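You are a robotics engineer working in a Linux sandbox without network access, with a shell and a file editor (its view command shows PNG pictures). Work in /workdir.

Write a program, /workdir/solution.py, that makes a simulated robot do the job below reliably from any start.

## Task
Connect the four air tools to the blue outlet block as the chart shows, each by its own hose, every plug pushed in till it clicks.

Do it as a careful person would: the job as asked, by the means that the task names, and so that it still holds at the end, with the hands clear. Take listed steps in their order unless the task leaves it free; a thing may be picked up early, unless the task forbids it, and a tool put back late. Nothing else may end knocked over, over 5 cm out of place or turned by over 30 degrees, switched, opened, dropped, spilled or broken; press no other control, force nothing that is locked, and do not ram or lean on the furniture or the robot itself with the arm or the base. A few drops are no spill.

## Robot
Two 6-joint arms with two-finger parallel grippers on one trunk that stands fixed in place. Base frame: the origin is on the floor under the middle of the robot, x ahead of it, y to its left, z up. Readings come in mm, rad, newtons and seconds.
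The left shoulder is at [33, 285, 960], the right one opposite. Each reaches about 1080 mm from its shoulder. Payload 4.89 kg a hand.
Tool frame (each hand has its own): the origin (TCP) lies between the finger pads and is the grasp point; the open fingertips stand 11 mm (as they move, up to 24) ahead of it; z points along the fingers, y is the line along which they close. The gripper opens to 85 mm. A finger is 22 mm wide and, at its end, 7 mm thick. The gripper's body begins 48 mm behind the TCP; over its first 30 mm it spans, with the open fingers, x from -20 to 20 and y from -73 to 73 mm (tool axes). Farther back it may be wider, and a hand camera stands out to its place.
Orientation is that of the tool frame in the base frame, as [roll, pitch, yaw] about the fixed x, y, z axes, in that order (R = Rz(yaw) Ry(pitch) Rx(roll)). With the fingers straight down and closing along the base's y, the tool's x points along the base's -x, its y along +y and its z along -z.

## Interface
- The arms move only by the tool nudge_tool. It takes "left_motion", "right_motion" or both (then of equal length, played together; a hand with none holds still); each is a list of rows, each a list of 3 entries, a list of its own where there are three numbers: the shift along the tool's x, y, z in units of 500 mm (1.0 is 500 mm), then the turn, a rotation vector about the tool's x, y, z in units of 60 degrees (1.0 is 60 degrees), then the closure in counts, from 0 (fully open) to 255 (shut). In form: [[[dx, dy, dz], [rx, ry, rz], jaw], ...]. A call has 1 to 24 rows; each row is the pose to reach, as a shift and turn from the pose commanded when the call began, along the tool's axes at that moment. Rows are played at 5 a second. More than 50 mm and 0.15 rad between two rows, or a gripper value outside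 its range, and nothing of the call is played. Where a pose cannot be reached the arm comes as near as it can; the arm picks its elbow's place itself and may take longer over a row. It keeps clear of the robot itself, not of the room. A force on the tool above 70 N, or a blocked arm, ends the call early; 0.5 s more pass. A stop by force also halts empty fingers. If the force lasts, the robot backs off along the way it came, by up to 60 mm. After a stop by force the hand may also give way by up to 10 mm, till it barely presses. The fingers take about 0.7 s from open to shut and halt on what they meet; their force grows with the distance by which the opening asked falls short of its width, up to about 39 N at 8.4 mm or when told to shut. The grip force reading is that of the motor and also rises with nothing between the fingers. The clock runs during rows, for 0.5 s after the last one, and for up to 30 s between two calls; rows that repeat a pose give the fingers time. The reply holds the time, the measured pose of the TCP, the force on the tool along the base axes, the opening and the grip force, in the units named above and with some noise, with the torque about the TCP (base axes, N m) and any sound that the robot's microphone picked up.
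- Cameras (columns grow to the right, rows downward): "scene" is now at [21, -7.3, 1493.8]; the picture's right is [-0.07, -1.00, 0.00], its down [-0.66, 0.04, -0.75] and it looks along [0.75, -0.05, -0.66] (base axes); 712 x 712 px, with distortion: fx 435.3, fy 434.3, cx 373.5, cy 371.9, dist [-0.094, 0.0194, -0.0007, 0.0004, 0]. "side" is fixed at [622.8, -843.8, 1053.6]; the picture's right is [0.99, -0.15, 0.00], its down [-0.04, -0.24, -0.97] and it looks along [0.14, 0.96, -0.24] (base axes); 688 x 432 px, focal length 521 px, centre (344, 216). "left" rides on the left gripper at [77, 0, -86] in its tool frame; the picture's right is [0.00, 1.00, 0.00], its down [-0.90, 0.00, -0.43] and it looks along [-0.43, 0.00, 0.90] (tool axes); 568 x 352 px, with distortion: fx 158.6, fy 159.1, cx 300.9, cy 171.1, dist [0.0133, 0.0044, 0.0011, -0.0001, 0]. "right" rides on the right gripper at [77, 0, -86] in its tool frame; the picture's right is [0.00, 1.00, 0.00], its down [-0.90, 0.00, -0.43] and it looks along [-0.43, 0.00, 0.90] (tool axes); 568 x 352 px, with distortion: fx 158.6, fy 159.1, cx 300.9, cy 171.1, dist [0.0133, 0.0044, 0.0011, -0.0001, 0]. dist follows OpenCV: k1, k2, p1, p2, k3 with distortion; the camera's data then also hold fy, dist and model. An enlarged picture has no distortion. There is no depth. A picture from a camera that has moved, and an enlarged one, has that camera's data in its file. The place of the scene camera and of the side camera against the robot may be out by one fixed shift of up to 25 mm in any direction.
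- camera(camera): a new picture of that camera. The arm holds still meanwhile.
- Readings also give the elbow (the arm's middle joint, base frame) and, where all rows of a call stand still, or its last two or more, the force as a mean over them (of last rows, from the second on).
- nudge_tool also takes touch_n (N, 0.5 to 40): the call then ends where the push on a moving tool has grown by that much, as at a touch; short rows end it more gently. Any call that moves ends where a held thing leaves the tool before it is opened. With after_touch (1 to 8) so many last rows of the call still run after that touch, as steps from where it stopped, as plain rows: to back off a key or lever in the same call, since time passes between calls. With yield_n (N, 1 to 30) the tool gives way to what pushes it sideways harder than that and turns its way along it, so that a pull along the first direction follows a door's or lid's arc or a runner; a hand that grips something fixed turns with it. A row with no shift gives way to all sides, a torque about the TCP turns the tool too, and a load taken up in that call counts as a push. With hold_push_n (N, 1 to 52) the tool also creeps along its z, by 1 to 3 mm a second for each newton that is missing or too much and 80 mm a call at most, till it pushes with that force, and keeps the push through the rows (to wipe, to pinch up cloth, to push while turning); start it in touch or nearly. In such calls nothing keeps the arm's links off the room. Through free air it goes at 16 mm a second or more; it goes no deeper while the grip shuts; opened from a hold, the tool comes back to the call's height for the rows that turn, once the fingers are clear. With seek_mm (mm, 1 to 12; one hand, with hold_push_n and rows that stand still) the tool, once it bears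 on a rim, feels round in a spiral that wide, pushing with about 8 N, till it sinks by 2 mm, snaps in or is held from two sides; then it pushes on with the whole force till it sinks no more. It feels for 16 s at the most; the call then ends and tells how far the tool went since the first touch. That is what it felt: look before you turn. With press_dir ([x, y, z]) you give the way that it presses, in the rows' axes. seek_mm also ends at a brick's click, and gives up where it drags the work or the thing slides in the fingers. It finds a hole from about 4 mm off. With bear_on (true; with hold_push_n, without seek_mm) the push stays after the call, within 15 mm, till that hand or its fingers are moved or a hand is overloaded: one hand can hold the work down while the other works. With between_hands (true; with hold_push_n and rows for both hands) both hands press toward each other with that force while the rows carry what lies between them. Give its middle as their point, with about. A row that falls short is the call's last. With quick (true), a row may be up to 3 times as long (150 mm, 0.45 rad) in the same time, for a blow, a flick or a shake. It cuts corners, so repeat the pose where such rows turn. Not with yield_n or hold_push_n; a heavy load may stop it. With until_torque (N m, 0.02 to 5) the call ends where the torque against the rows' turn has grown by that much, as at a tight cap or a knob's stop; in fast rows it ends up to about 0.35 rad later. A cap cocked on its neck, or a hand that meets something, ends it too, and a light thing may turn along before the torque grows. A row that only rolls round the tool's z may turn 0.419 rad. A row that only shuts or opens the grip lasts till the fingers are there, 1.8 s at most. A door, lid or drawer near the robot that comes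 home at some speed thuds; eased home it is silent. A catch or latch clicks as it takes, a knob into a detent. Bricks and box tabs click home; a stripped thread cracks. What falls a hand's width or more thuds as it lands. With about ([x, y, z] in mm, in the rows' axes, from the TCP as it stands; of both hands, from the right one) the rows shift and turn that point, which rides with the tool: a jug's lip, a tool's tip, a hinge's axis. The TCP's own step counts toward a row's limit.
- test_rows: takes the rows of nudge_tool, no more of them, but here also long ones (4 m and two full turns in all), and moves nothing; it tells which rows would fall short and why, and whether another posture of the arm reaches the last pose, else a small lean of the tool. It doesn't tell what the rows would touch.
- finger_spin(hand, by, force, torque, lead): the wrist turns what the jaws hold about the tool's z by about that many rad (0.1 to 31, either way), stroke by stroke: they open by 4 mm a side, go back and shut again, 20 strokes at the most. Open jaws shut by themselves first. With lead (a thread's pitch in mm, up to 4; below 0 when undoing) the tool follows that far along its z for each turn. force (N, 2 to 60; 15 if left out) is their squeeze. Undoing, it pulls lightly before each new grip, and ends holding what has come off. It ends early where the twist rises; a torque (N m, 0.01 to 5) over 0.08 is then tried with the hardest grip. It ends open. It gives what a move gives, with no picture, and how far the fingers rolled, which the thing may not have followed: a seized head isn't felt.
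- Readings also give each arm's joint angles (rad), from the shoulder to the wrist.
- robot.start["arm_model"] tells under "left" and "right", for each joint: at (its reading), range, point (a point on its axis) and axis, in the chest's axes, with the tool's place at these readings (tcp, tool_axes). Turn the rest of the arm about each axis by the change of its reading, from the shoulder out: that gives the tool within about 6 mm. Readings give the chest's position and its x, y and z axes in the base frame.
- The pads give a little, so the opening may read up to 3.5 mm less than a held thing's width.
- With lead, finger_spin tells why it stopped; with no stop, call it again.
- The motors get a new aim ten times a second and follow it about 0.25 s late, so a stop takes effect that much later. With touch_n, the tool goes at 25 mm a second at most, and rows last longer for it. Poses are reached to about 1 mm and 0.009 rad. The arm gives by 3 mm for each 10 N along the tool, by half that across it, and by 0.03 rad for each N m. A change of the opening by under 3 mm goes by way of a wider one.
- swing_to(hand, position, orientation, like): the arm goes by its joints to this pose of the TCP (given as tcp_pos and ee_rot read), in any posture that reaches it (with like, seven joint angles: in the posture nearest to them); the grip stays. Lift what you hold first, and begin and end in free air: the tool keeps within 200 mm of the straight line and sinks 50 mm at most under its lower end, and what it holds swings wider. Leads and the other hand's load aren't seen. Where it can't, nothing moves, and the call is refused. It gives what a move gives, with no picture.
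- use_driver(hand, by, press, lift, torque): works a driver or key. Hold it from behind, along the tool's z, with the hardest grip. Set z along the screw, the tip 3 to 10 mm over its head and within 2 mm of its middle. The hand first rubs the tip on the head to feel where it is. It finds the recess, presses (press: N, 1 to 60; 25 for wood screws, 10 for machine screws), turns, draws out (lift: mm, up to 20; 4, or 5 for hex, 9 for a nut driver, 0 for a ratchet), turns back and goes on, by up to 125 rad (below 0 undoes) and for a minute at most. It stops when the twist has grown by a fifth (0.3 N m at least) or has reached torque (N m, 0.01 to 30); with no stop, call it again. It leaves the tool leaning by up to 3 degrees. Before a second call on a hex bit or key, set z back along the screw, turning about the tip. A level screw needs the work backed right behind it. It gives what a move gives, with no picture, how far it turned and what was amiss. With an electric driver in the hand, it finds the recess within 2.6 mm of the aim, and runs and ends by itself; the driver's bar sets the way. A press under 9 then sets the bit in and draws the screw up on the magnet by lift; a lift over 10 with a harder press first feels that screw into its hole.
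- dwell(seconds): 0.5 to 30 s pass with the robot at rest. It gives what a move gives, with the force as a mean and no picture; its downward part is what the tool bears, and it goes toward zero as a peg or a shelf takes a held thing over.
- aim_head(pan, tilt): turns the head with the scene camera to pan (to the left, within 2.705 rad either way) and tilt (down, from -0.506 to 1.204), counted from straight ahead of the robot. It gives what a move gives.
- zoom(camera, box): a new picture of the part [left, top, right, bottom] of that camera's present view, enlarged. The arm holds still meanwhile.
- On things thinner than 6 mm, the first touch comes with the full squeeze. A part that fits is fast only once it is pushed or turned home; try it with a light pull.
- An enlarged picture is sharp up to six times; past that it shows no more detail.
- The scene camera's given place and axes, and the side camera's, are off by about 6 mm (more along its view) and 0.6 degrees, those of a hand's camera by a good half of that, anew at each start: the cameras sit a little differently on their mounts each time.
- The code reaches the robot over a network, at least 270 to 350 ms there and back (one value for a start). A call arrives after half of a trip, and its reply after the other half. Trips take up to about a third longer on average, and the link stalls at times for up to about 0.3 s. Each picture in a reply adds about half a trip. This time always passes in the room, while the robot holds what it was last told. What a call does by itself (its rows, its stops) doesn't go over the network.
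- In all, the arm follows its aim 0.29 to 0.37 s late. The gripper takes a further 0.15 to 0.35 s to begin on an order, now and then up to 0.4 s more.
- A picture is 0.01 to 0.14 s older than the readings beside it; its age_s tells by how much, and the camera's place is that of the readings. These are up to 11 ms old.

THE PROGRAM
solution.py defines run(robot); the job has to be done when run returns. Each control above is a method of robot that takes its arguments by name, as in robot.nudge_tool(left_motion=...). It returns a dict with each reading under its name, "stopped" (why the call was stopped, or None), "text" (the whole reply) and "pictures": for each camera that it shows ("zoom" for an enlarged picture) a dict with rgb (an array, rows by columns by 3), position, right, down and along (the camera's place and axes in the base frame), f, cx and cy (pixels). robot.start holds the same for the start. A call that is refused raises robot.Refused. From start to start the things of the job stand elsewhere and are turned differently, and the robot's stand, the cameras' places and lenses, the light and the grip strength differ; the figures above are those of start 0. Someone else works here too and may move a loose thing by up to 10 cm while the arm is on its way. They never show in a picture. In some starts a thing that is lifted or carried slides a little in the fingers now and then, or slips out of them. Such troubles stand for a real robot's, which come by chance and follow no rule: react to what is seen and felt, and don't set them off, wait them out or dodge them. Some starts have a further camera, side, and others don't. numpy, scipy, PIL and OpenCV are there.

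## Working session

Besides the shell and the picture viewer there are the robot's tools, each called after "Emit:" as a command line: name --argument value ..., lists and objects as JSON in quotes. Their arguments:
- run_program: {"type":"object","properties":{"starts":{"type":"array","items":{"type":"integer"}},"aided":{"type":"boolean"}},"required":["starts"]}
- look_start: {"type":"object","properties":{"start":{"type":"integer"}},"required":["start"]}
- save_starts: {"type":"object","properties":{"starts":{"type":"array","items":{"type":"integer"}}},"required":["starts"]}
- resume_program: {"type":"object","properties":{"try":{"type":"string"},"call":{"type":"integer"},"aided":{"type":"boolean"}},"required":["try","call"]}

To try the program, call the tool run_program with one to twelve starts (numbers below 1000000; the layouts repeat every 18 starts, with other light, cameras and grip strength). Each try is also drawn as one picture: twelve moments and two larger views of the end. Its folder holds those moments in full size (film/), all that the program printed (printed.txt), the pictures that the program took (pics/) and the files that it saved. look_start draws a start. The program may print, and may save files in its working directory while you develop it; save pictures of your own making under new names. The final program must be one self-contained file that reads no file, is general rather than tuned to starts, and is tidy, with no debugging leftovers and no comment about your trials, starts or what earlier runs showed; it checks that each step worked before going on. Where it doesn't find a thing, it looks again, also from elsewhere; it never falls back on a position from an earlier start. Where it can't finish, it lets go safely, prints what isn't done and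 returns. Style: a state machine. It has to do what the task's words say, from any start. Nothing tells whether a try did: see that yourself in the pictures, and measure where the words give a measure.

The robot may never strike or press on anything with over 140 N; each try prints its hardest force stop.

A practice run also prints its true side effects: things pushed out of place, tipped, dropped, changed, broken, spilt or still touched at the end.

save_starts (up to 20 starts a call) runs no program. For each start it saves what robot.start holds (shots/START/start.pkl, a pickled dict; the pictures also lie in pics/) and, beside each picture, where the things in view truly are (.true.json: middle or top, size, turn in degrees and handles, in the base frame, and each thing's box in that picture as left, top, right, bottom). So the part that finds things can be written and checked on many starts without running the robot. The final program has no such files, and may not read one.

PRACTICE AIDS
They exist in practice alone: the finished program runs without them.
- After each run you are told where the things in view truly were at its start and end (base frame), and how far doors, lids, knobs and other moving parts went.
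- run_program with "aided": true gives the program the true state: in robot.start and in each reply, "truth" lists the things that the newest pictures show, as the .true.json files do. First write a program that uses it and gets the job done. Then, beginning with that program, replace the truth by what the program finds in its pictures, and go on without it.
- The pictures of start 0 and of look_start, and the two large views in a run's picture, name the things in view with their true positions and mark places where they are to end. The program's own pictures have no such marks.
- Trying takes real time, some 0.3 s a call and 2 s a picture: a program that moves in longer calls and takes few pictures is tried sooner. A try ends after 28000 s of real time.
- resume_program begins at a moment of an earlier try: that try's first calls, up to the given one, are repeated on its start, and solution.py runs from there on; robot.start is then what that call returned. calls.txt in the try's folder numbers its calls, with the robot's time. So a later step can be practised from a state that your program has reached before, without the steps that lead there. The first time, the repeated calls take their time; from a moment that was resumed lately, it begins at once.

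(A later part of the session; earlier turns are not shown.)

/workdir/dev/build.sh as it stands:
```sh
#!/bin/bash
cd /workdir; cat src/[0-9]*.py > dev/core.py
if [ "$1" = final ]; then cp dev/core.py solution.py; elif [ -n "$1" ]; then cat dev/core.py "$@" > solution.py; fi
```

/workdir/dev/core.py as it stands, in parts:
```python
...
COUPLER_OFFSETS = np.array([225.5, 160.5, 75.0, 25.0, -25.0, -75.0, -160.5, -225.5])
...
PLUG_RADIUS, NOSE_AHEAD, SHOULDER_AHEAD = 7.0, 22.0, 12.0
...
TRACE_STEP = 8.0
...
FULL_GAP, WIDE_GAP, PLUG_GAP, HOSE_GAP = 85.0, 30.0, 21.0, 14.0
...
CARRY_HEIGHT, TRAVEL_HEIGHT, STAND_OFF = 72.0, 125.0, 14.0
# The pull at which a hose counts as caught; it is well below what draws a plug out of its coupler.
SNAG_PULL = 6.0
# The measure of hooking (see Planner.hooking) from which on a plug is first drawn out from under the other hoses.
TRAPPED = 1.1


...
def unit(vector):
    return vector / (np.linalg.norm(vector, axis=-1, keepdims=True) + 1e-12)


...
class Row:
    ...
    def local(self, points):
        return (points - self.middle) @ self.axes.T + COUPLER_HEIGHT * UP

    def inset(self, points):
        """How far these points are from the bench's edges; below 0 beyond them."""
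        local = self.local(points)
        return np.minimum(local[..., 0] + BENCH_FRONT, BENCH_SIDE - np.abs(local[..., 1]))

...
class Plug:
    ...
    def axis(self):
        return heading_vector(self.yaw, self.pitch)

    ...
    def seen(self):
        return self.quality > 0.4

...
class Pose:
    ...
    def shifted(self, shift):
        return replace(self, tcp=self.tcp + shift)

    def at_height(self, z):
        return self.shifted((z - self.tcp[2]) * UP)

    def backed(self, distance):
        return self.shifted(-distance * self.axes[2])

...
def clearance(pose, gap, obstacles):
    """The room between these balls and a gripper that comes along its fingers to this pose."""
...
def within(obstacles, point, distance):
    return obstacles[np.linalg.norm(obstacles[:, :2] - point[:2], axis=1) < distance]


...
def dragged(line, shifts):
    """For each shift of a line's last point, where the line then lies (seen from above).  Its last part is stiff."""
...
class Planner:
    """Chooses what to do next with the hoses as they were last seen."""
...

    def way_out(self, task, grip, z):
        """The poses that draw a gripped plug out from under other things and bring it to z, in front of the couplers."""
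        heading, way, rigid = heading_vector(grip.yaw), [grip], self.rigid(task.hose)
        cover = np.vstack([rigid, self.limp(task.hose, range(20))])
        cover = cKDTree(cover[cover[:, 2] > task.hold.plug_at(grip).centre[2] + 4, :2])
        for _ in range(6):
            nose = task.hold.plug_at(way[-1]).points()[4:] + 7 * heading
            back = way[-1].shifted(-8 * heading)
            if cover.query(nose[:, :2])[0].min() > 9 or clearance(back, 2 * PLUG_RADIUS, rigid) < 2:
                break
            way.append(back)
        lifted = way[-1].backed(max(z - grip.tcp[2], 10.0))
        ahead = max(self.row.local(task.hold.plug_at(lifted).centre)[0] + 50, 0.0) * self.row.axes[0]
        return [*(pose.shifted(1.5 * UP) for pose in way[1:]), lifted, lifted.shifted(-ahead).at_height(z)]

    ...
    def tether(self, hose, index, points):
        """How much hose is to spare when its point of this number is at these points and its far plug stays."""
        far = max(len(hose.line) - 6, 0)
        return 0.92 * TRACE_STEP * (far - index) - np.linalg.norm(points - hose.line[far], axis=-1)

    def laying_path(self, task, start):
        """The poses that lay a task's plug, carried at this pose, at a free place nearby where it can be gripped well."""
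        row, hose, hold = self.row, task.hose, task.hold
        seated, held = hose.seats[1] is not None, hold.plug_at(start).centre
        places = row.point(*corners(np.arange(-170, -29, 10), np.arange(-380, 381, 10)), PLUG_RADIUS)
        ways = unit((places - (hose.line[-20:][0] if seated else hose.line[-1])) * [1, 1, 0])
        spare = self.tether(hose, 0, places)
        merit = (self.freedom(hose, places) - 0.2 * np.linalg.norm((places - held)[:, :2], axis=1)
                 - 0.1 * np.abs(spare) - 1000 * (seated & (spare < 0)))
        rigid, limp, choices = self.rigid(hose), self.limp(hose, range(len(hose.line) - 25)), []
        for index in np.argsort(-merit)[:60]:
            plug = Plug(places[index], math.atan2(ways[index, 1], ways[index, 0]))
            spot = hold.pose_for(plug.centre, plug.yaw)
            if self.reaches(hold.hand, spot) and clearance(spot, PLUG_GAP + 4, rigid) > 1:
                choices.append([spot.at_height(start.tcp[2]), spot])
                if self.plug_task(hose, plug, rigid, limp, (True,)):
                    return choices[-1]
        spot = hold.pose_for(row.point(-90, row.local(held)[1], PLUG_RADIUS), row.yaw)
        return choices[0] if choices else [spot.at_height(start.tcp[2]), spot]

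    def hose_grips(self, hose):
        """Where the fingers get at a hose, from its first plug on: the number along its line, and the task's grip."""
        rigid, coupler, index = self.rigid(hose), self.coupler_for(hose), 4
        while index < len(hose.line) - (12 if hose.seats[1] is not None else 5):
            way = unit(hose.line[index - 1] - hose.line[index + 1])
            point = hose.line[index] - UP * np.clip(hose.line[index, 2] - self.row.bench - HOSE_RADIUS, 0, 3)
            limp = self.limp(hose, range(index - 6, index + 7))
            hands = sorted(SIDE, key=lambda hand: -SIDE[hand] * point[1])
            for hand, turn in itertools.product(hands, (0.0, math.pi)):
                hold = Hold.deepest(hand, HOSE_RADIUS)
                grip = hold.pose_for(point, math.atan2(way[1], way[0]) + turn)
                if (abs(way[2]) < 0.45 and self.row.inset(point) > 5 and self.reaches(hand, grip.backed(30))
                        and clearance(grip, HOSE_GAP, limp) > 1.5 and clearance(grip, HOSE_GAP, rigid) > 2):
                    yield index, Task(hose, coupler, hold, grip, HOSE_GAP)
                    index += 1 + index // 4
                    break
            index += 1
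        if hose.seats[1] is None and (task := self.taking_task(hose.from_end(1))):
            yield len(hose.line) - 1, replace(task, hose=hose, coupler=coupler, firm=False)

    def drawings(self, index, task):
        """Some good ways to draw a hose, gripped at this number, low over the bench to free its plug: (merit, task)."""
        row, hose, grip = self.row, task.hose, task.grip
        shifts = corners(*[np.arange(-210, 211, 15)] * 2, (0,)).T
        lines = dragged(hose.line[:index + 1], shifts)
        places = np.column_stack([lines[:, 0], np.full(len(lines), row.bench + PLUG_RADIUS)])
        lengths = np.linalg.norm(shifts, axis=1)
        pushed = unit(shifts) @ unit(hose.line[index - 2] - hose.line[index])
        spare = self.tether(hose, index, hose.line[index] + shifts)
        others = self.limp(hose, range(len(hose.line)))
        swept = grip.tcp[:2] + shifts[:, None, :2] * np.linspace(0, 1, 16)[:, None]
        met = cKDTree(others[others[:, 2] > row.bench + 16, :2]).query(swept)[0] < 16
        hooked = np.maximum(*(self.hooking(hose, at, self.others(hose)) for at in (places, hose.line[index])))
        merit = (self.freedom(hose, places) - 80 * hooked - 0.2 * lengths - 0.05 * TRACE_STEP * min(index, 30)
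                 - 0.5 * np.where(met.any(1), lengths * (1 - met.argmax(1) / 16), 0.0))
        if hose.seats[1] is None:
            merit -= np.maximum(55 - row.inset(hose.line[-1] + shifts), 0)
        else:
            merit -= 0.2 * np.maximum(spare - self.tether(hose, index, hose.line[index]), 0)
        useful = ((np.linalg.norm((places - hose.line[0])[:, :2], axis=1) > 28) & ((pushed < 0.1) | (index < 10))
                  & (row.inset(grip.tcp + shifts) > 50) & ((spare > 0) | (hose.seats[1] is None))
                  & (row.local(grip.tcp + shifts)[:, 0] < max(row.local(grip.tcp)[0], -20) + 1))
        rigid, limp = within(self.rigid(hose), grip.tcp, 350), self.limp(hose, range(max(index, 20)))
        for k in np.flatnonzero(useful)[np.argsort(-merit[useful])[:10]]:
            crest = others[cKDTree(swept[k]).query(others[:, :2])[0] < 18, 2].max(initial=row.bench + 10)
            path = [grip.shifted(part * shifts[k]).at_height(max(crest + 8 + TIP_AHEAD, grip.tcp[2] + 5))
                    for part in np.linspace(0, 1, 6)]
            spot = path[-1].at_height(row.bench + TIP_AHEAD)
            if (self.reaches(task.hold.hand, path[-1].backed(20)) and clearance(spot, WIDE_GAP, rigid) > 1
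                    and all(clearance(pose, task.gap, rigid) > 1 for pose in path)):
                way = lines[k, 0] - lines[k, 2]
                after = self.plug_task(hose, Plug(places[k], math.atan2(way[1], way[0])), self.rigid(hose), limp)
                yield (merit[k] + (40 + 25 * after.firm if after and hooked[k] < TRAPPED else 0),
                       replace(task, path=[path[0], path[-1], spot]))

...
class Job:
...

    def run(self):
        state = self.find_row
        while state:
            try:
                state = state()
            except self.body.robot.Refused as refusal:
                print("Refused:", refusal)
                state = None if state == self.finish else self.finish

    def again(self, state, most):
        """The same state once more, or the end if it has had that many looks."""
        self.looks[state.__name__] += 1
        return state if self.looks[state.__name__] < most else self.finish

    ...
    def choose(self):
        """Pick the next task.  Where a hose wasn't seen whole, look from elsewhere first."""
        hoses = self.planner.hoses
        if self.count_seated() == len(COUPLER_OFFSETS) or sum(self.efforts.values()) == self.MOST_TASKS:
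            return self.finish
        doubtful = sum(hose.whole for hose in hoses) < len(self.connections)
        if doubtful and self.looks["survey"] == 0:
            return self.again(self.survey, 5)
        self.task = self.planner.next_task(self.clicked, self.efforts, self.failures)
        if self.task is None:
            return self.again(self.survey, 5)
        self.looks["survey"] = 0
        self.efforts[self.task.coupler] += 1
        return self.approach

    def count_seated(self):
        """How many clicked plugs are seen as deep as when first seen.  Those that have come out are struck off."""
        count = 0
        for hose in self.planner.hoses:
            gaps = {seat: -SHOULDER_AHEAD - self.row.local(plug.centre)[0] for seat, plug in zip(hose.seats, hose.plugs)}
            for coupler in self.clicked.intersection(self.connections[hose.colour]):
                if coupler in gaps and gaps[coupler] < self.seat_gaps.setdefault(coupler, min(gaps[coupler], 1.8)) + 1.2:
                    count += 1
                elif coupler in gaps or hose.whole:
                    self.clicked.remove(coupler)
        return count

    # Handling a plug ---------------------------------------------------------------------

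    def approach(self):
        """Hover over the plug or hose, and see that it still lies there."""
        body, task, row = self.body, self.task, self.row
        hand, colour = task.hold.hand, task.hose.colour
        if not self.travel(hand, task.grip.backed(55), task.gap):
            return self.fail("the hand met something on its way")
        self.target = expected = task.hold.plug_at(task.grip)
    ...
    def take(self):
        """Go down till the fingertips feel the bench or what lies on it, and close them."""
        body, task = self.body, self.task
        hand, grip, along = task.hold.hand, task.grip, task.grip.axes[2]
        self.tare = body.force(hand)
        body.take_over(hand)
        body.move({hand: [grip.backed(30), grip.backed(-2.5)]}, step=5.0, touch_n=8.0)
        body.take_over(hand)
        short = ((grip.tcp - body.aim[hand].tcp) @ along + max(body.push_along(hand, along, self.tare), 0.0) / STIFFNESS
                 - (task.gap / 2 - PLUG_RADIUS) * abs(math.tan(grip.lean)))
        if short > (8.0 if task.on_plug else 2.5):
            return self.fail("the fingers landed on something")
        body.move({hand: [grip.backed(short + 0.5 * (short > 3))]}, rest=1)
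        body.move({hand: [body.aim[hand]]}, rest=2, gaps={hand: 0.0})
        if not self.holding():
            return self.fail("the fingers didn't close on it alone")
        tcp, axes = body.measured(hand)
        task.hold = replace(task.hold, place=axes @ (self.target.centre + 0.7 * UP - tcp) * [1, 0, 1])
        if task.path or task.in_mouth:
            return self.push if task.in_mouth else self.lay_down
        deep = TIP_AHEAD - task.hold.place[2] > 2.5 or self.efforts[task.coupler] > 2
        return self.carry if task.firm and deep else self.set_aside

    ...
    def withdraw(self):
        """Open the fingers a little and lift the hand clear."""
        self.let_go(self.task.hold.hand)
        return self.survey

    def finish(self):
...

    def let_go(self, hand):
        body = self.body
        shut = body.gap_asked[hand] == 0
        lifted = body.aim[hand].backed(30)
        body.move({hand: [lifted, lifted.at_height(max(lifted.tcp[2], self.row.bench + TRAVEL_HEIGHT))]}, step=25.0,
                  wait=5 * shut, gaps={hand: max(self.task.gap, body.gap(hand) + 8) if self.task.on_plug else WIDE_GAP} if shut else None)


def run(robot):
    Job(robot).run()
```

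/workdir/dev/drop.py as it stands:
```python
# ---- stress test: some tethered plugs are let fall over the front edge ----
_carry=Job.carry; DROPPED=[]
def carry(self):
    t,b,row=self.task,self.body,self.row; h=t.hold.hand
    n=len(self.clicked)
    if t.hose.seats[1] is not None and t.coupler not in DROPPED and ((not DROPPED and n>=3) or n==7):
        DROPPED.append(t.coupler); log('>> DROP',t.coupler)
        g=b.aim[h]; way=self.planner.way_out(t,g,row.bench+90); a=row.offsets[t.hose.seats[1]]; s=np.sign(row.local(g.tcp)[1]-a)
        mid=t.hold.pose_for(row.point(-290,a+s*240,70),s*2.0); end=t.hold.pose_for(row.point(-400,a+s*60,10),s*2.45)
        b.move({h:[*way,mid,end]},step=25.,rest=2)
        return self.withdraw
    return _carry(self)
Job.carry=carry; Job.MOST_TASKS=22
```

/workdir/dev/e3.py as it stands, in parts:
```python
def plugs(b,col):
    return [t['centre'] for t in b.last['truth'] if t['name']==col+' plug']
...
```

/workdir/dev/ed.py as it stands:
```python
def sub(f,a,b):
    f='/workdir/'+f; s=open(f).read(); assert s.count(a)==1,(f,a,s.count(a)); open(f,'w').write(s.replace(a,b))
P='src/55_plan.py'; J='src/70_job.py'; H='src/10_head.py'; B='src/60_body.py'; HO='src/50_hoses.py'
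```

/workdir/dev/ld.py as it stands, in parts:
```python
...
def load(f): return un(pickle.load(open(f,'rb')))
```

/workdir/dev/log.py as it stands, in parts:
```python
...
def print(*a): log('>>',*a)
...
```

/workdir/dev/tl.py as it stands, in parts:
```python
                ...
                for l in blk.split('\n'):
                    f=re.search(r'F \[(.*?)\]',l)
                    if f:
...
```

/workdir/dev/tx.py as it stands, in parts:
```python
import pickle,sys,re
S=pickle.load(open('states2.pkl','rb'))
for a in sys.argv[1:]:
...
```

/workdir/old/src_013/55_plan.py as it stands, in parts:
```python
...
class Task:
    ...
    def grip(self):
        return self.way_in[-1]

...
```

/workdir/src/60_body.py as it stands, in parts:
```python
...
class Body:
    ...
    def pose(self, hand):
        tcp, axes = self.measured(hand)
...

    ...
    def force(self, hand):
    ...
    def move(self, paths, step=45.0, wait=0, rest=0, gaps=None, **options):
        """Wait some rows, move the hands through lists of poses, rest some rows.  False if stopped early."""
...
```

```bash
cd /workdir/dev; export OMP_NUM_THREADS=1; cat ld.py st.py t12.py; cat > t24.py <<'EOF'
from ld import *
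from core import *
import glob,re,pickle
S={s['name']:s for s in pickle.load(open('states2.pkl','rb'))}
def kink(hose,index,points):
    far=len(hose.line)-4
    chord=(points-hose.line[far])[...,:2]; way=unit((hose.line[index-1]-hose.line[index+1])[:2]); L=TRACE_STEP*(far-index)
    b=np.arccos(np.clip(unit(chord)@way,-1,1)); a=np.arccos(np.clip(unit(chord)@-hose.plugs[1].axis[:2],-1,1))
    return L,a,b,1-np.linalg.norm(chord,axis=-1)/L
out=[]
for f in sorted(glob.glob('../runs/01[3-6]*/d.pkl')):
    r,s=re.search(r'(\d+)_start(\d+)',f).groups(); D=load(f); i=-1; SV=[]
    for d in D:
        if d['kind']=='survey': SV.append([d,None])
        if d['kind']=='task': SV[-1][1]=d['task']
    for i,(d,t) in enumerate(SV):
        if t is None or not t.path or t.on_plug or t.hose.seats[1] is None or t.firm: continue
        name=f'{int(r)}.{s}:{i}'
        if name not in S: continue
        txt=S[name]['task']['txt']
        if 'lay_down' not in txt: continue
        h=t.hose; idx=int(np.linalg.norm((h.line-t.grip.tcp)[:,:2],axis=1).argmin())
        L,a,b,sl=kink(h,idx,t.path[-1].tcp); _,a0,b0,s0=kink(h,idx,h.line[idx])
        w=re.findall(r'F \[(.*?)\]',txt.split('-- withdraw')[1].split('--')[0]); F=np.linalg.norm(np.array(w[-1].split(),float))
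        nx=[x for x in SV[i+1][0]['hoses'] if x.colour==h.colour] if i+1<len(SV) else []
        st='?'
        if nx:
            st='OUT' if h.seats[1] not in nx[0].seats else '%.1f'%(-12-d['row'].local(nx[0].plugs[nx[0].seats.index(h.seats[1])].centre)[0])
        out.append((1000*(a+b+4*sl)/L,'%s L%.0f a%.1f b%.1f sl%.2f k0 %.0f F%.1f %s'%(name,L,a,b,sl,1000*(a0+b0+4*s0)/L,F,st)))
for k,t in sorted(out)[-48:]: print('%.0f'%k,t)
print(len(out))
EOF
python t24.py
```

```text
import pickle,core,numpy as np,dataclasses
np.set_printoptions(precision=2,suppress=True,linewidth=200)
def un(x):
    if isinstance(x,dict):
        if '__c' in x:
            try: return getattr(core,x['__c'])(**{k:un(v) for k,v in x.items() if k!='__c'})
            except TypeError: return None
        return {k:un(v) for k,v in x.items()}
    if isinstance(x,list): return [un(v) for v in x]
    return x
def load(f): return un(pickle.load(open(f,'rb')))
import pickle,numpy as np
from core import *
np.set_printoptions(precision=1,suppress=True,linewidth=200)
CON={'yellow':[1,5],'blue':[4,7],'red':[0,3],'green':[2,6]}
SH={'left':np.array([33,285,960.]),'right':np.array([33,-285,960.])}
def states(f='states.pkl'):
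    out=[]
    for s in pickle.load(open(f,'rb')):
        out.append(dict(name=s['name'],row=Row(*s['row']),hoses=[Hose(c,l,[Plug(*p) for p in ps],se) for c,l,ps,se in s['hoses']],task=s['task']))
    return out
from st import *
import sys,time,glob
S=states(sys.argv[1] if sys.argv[1].endswith('pkl') else 'states.pkl')
import re
for s in S:
    if not any(re.fullmatch(a,s['name']) for a in sys.argv[1:]): continue
    row=s['row']; P=Planner(row,SH,CON,s['hoses']); t0=time.time()
    cl={k for h in s['hoses'] for k in h.seats if k is not None}
    t=P.next_task(cl,Counter(),Counter()); dt=time.time()-t0
    ends={P.coupler_for(h):h for w in P.hoses for h in (w,w.from_end(1))}
    o=P.outlook(ends); cs=[]
    for k in sorted(o):
        q=P.taking_task(ends[k]); cs.append('%s%d:%.1f%s'%(ends[k].colour[0],k,o[k],'X' if q is None else ('' if q.firm else 'L')+('/%.0f'%math.degrees(q.grip.lean) if q.grip.lean else '')))
    print(s['name'],' '.join(cs),'=>',t and (t.hose.colour[0],t.coupler,t.hold.hand[0],round(math.degrees(t.hold.tilt)),'plug' if t.on_plug else 'hose',row.local(t.grip.tcp).round().tolist()[:2],t.path and row.local(t.path[-1].tcp).round().tolist()[:2]),'%.1fs'%dt)
17 16.72:12 L192 a0.7 b1.4 sl0.28 k0 5 F1.5 0.2
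18 16.80:16 L248 a0.3 b2.1 sl0.51 k0 10 F0.6 0.4
18 14.44:15 L200 a1.4 b1.2 sl0.23 k0 2 F0.9 2.7
18 14.51:5 L160 a1.0 b1.2 sl0.19 k0 19 F1.1 -0.7
18 16.72:28 L304 a0.4 b2.5 sl0.67 k0 17 F0.6 1.1
18 15.54:8 L224 a0.1 b1.8 sl0.56 k0 12 F0.6 1.2
19 15.61:18 L152 a0.7 b1.0 sl0.31 k0 5 F1.9 0.9
19 16.83:5 L200 a1.6 b1.1 sl0.29 k0 3 F2.0 0.9
20 16.84:6 L200 a1.6 b1.4 sl0.24 k0 2 F1.3 0.7
20 16.85:7 L192 a1.6 b1.5 sl0.19 k0 2 F1.8 0.7
21 14.41:17 L136 a0.2 b1.9 sl0.17 k0 24 F6.9 3.3
21 15.61:10 L120 a0.4 b1.4 sl0.17 k0 10 F4.1 1.6
22 16.83:9 L200 a1.7 b1.4 sl0.32 k0 7 F1.2 1.4
22 16.78:6 L200 a1.7 b1.6 sl0.28 k0 1 F1.3 0.0
23 15.61:13 L120 a0.7 b1.3 sl0.19 k0 13 F4.3 1.8
23 16.80:17 L224 a1.1 b2.8 sl0.30 k0 11 F0.7 0.1
23 16.80:20 L200 a1.6 b1.6 sl0.37 k0 2 F1.4 0.6
23 15.70:13 L200 a1.2 b2.7 sl0.21 k0 11 F3.2 1.1
23 14.51:7 L216 a0.3 b2.2 sl0.63 k0 22 F0.7 0.1
24 16.85:19 L152 a1.3 b1.6 sl0.20 k0 7 F2.3 1.1
24 16.78:8 L248 a1.6 b1.8 sl0.65 k0 5 F1.8 1.9
24 15.61:20 L152 a1.4 b1.4 sl0.23 k0 6 F1.6 1.2
25 15.69:9 L224 a0.6 b2.3 sl0.68 k0 19 F0.5 0.3
25 14.41:13 L96 a0.5 b1.3 sl0.17 k0 11 F1.0 1.8
26 16.84:8 L128 a1.2 b1.4 sl0.16 k0 9 F2.7 1.3
26 16.85:33 L80 a0.6 b1.1 sl0.11 k0 10 F1.1 1.4
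27 16.83:7 L168 a1.4 b2.2 sl0.24 k0 6 F3.6 1.3
27 14.36:6 L176 a0.6 b3.0 sl0.28 k0 21 F2.4 2.2
27 16.85:21 L200 a1.7 b1.5 sl0.55 k0 5 F1.5 0.9
28 15.61:26 L128 a1.4 b1.1 sl0.28 k0 11 F1.2 0.9
28 16.73:11 L224 a1.4 b2.3 sl0.63 k0 5 F0.7 0.9
29 14.36:12 L192 a0.6 b3.1 sl0.46 k0 32 F0.2 0.7
30 16.83:11 L176 a1.4 b2.6 sl0.31 k0 11 F2.5 1.6
30 15.61:22 L136 a1.3 b1.7 sl0.28 k0 5 F4.0 2.7
30 14.41:15 L96 a0.6 b1.5 sl0.19 k0 12 F13.0 3.2
31 16.86:6 L144 a1.4 b2.2 sl0.23 k0 7 F3.5 OUT
32 16.80:5 L144 a1.7 b1.8 sl0.28 k0 2 F3.8 OUT
33 16.72:5 L184 a1.4 b2.4 sl0.56 k0 21 F4.4 2.1
35 16.75:14 L88 a0.7 b1.6 sl0.21 k0 13 F1.6 1.4
36 16.72:14 L136 a1.5 b2.1 sl0.30 k0 9 F3.3 OUT
36 16.75:10 L128 a1.5 b2.0 sl0.27 k0 5 F5.7 OUT
38 16.82:7 L128 a1.7 b1.9 sl0.33 k0 2 F3.7 OUT
40 15.61:28 L120 a1.5 b1.7 sl0.39 k0 8 F3.6 1.9
41 16.84:12 L112 a1.5 b2.0 sl0.27 k0 7 F6.6 OUT
42 15.61:32 L128 a1.8 b1.8 sl0.45 k0 21 F0.8 2.7
42 16.76:5 L112 a1.7 b1.8 sl0.32 k0 1 F5.5 OUT
47 15.61:30 L120 a1.7 b1.9 sl0.49 k0 17 F0.6 2.1
54 16.83:15 L96 a1.5 b2.0 sl0.40 k0 6 F8.3 ?
80
```

```bash
cd /workdir/dev; export OMP_NUM_THREADS=1; cat > /tmp/e.py <<'EOF'
from ed import *
sub(H,'''# The measure of hooking''','''# The sharpest bend (rad per mm, see Planner.kink) that a connected hose is drawn into.
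SHARPEST_KINK = 0.021
# The measure of hooking''')
sub(P,'''    def laying_path(self''','''    def kink(self, hose, index, points):
        """How sharply a hose must bend between its far plug and its point of this number, taken to these points unturned."""
        far = len(hose.line) - 4
        chords, length = (points - hose.line[far])[..., :2], TRACE_STEP * (far - index)
        ways = unit(np.array([hose.line[index - 1] - hose.line[index + 1], -hose.plugs[1].axis])[:, :2])
        return (np.arccos(unit(chords) @ ways.T).sum(-1) + 4 - 4 * np.linalg.norm(chords, axis=-1) / length) / length

    def laying_path(self''')
sub(P,"abs(way[2]) < 0.45 and","abs(way[2]) < 0.75 and")
sub(P,'''        lines = dragged(hose.line[:index + 1], shifts)
''','''        hangs = row.inset(hose.line[0]) < 0
        lines = hose.line[:3, :2] + shifts[:, None, :2] if hangs else dragged(hose.line[:index + 1], shifts)
''')
sub(P,'''        spare = self.tether(hose, index, hose.line[index] + shifts)
''','')
sub(P,'''        if hose.seats[1] is None:
            merit -= np.maximum(55 - row.inset(hose.line[-1] + shifts), 0)
        else:
            merit -= 0.2 * np.maximum(spare - self.tether(hose, index, hose.line[index]), 0)
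        useful = ((np.linalg.norm((places - hose.line[0])[:, :2], axis=1) > 28) & ((pushed < 0.1) | (index < 10))
                  & (row.inset(grip.tcp + shifts) > 50) & ((spare > 0) | (hose.seats[1] is None))
                  & (row.local(grip.tcp + shifts)[:, 0] < max(row.local(grip.tcp)[0], -20) + 1))
''','''        useful = ((np.linalg.norm((places - hose.line[0])[:, :2], axis=1) > 28) & ((pushed < 0.1) | (index < 10))
                  & (row.inset(grip.tcp + shifts) > 50)
                  & (row.local(grip.tcp + shifts)[:, 0] < max(row.local(grip.tcp)[0], -20) + 1))
        if hose.seats[1] is None:
            merit -= np.maximum(55 - row.inset(hose.line[-1] + shifts), 0)
        else:
            points = hose.line[index], hose.line[index] + shifts
            (spare_now, spare), (kink_now, kink) = ([measure(hose, index, at) for at in points] for measure in (self.tether, self.kink))
            merit -= (1.0 if hangs else 0.2) * np.maximum(spare - spare_now, 0)
            useful &= (spare > 0) & (kink < max(kink_now, SHARPEST_KINK))
''')
sub(P,'''    def way_out(self''','''    def widest_gap(self, hose, pose):
        """How far the fingers can open at this pose."""
        rigid = within(self.rigid(hose), pose.tcp, 150)
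        return next((gap for gap in (FULL_GAP, 65.0, 45.0) if clearance(pose, gap, rigid) > 1), WIDE_GAP)

    def way_out(self''')
sub(J,'''        hoses = self.planner.hoses
        if self.count_seated() == len(COUPLER_OFFSETS) or sum(self.efforts.values()) == self.MOST_TASKS:
            return self.finish
        doubtful = sum(hose.whole for hose in hoses) < len(self.connections)
        if doubtful and self.looks["survey"] == 0:
            return self.again(self.survey, 5)
''','''        if sum(hose.whole for hose in self.planner.hoses) < len(self.connections) and self.looks["survey"] == 0:
            return self.again(self.survey, 5)
        self.clicked = self.still_seated()
        if len(self.clicked) == len(COUPLER_OFFSETS) or sum(self.efforts.values()) == self.MOST_TASKS:
            return self.finish
''')
s=open('/workdir/'+J).read(); a=s.index('    def count_seated'); b=s.index('    # Handling a plug')
s=s[:a]+'''    def still_seated(self):
        """The couplers whose clicked plugs are seen as deep in them as when first seen."""
        gaps = {seat: -SHOULDER_AHEAD - self.row.local(plug.centre)[0]
                for hose in self.planner.hoses for seat, plug in zip(hose.seats, hose.plugs)}
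        return {k for k in self.clicked.intersection(gaps) if gaps[k] < self.seat_gaps.setdefault(k, min(gaps[k], 1.8)) + 1.2}

'''+s[b:]
a=s.index('    def let_go'); b=s.index('\n\ndef run(')
s=s[:a]+'''    def let_go(self):
        """Open the fingers, off a hose as far as there is room, and lift the hand."""
        body, task = self.body, self.task
        hand, lifted = task.hold.hand, body.aim[task.hold.hand].backed(30)
        shut = body.gap_asked[hand] == 0
        gap = max(task.gap, body.gap(hand) + 8) if task.on_plug else self.planner.widest_gap(task.hose, body.aim[hand])
        body.move({hand: [lifted, lifted.at_height(max(lifted.tcp[2], self.row.bench + TRAVEL_HEIGHT))]}, step=25.0,
                  wait=(5 if task.on_plug else 8) * shut, rest=2 * (not task.on_plug), gaps={hand: gap} if shut else None)
'''+s[b:]
open('/workdir/'+J,'w').write(s)
sub(J,'''        """Open the fingers a little and lift the hand clear."""
        self.let_go(self.task.hold.hand)
        return self.survey
''','''        """Let go and lift the hand clear.  If the hose clings to a finger, give way to it till it drops off."""
        body, hand = self.body, self.task.hold.hand
        self.let_go()
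        for _ in range(0 if self.task.on_plug or self.tare is None else 4):
            pull = body.force(hand) - self.tare
            if np.linalg.norm(pull) < CLINGING_PULL:
                break
            body.move({hand: [body.aim[hand].shifted(25 * unit(pull * [1, 1, 0]))]}, rest=3, gaps={hand: FULL_GAP})
        return self.survey
''')
sub(J,"            self.let_go(self.task.hold.hand)\n","            self.let_go()\n")
sub(H,'''SNAG_PULL = 6.0
''','''SNAG_PULL = 6.0
# The pull on an open hand that shows a hose still clinging to a finger.
CLINGING_PULL = 2.5
''')
EOF
PYTHONPATH=. python /tmp/e.py && ./build.sh && python t12.py states2.pkl '16.7[2-9]:[3-7]' '16.8[0-6]:[5-7]' '15.61:1[0-8]' '14.44:15' | grep -v "'plug'" | cut -c1-200
```

```text
14.44:15 b7:2.1X => ('b', 7, 'l', 0, 'hose', [-224.0, 24.0], [-75.0, -172.0]) 0.1s
15.61:10 y5:3.2X g6:3.3X => ('y', 5, 'l', 0, 'hose', [-129.0, 94.0], [-128.0, 199.0]) 0.2s
15.61:13 y5:1.9X => ('y', 5, 'l', 0, 'hose', [-157.0, 181.0], [-157.0, 211.0]) 0.1s
15.61:14 y5:1.4X => ('y', 5, 'l', 0, 'hose', [-189.0, 21.0], [-144.0, 36.0]) 0.3s
15.61:15 y5:0.0X => ('y', 5, 'l', 0, 'hose', [-178.0, 170.0], [-133.0, 245.0]) 0.2s
15.61:16 y5:0.0X => ('y', 5, 'l', 0, 'hose', [-216.0, 151.0], [-171.0, 46.0]) 0.5s
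15.61:17 y5:0.0X => ('y', 5, 'l', 0, 'hose', [-218.0, 153.0], [-173.0, 48.0]) 0.2s
15.61:18 y5:0.0X => ('y', 5, 'l', 0, 'hose', [-219.0, 151.0], [-174.0, 46.0]) 0.5s
16.72:5 y1:3.9X r3:3.7X g6:3.7X => ('r', 3, 'l', 0, 'hose', [-92.0, 124.0], [-167.0, 229.0]) 0.2s
16.73:6 r0:3.1 y1:1.1X g6:3.0X => ('y', 1, 'r', 0, 'hose', [-208.0, -63.0], [-73.0, 58.0]) 0.1s
16.73:7 r0:3.0 y1:0.9X g6:3.0X => ('y', 1, 'r', 0, 'hose', [-208.0, -62.0], [-73.0, 58.0]) 0.1s
16.74:5 r0:3.1 y1:0.2X g2:2.9 b7:4.2 => ('y', 1, 'r', 0, 'hose', [-230.0, -70.0], [-49.0, 79.0]) 0.1s
16.74:6 r0:4.1 y1:1.2X g2:3.9 b7:5.2 => ('y', 1, 'r', 0, 'hose', [-229.0, -75.0], [-35.0, -241.0]) 0.1s
16.74:7 r0:2.0 y1:0.0X b7:2.9 => ('y', 1, 'r', 0, 'hose', [-208.0, -69.0], [-72.0, 66.0]) 0.1s
16.75:7 y1:2.8X r3:3.7 g6:7.6 => ('y', 1, 'r', 0, 'hose', [-217.0, -38.0], [-68.0, -219.0]) 0.1s
16.76:4 r0:5.4 y1:5.3 b4:5.0 g6:2.0X b7:5.4 => ('g', 6, 'l', 0, 'hose', [-224.0, 65.0], [-28.0, 230.0]) 0.1s
16.76:5 r0:5.4 y1:5.3 b4:5.0 g6:2.0X b7:5.4 => ('g', 6, 'l', 0, 'hose', [-223.0, 65.0], [-28.0, 230.0]) 0.1s
16.76:6 r0:5.0 y1:7.0 g2:2.6X b4:6.2 g6:7.4 b7:6.9 => ('g', 2, 'l', 0, 'hose', [-226.0, 150.0], [-31.0, 150.0]) 0.1s
16.78:5 r0:2.9 y1:3.2/-15 b4:0.6X g6:4.0/15 => ('b', 4, 'r', 0, 'hose', [-229.0, -215.0], [-49.0, -366.0]) 0.1s
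16.78:6 r0:2.9 y1:3.2/-15 b4:0.6X g6:4.0/15 => ('b', 4, 'r', 0, 'hose', [-230.0, -215.0], [-50.0, -366.0]) 0.1s
16.78:7 r0:2.9 y1:3.2/-15 b4:0.6X g6:2.8 => ('b', 4, 'r', 0, 'hose', [-225.0, -331.0], [-30.0, -377.0]) 0.1s
16.80:5 r0:4.8X y1:1.4X r3:4.3/15 g6:4.6 b7:3.8X => ('y', 1, 'r', 0, 'hose', [-177.0, -72.0], [-86.0, 33.0]) 0.1s
16.80:6 r0:5.4X y1:0.8X r3:5.0/15 y5:4.2L/-15 g6:4.1 b7:6.4L => ('y', 1, 'r', 0, 'hose', [-229.0, -124.0], [-109.0, -125.0]) 0.2s
16.80:7 r0:5.4X y1:0.8X r3:5.0/15 y5:4.3L/-15 g6:4.2 b7:6.3X => ('y', 1, 'r', 0, 'hose', [-228.0, -126.0], [-108.0, -126.0]) 0.3s
16.82:6 r0:4.7L/-22 y1:1.8X b4:4.1 g6:4.7 => ('y', 1, 'r', 0, 'hose', [-229.0, -64.0], [-94.0, 86.0]) 0.1s
16.82:7 r0:4.7L/-22 y1:1.8X b4:4.1 g6:4.7 => ('y', 1, 'r', 0, 'hose', [-229.0, -63.0], [-79.0, 87.0]) 0.1s
16.83:5 r0:1.7X y1:4.7 b4:4.1 y5:5.5X b7:5.0 => ('r', 0, 'l', 0, 'hose', [-226.0, 61.0], [-31.0, 166.0]) 0.1s
16.83:6 r0:1.7X y1:4.7 b4:5.1X y5:5.5X b7:5.0 => ('r', 0, 'l', 0, 'hose', [-173.0, 123.0], [-82.0, 183.0]) 0.2s
16.83:7 r0:1.7X y1:4.7 b4:4.9L/15 y5:5.5X b7:5.0 => ('r', 0, 'l', 0, 'hose', [-229.0, 142.0], [-48.0, 217.0]) 0.1s
16.84:5 r0:5.4X y1:3.9 r3:3.7 g6:1.0X => ('g', 6, 'l', 0, 'hose', [-229.0, 61.0], [-34.0, 226.0]) 0.1s
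16.84:6 r0:5.4X y1:3.9 r3:3.7 g6:1.0X => ('g', 6, 'l', 0, 'hose', [-229.0, 61.0], [-34.0, 226.0]) 0.1s
16.84:7 r0:6.3X y1:4.9 r3:4.1 g6:1.0X => ('g', 6, 'l', 0, 'hose', [-225.0, 180.0], [-30.0, 270.0]) 0.2s
16.85:6 r0:3.2 y1:3.2L/-15 g6:0.3X => ('g', 6, 'l', 0, 'hose', [-223.0, 66.0], [-44.0, 232.0]) 0.1s
16.85:7 r0:3.2 y1:3.2L/-15 g6:0.3X => ('g', 6, 'l', 0, 'hose', [-223.0, 64.0], [-29.0, 230.0]) 0.1s
16.86:5 r0:5.7/-15 g2:4.4 y5:1.5X g6:4.4 b7:4.2L/-15 => ('y', 5, 'l', 0, 'hose', [-138.0, 80.0], [-78.0, 65.0]) 0.1s
16.86:6 r0:5.7/-15 g2:4.4 y5:1.5X g6:4.4 b7:4.2L/-15 => ('y', 5, 'l', 0, 'hose', [-144.0, 74.0], [-84.0, 59.0]) 0.1s
16.86:7 r0:8.4/-15 y1:5.3/15 g2:6.9L y5:3.5X g6:5.8 b7:5.6L => ('y', 5, 'l', 0, 'hose', [-84.0, 252.0], [-24.0, 313.0]) 0.6s
```

```bash
cd /workdir/dev; sed -i 's/Job.MOST_TASKS=22/Job.MOST_TASKS=26/' drop.py; ./build.sh dev/log.py dev/drop.py; python -c "import ast;ast.parse(open('../solution.py').read())"
```

```text
(no output)
```

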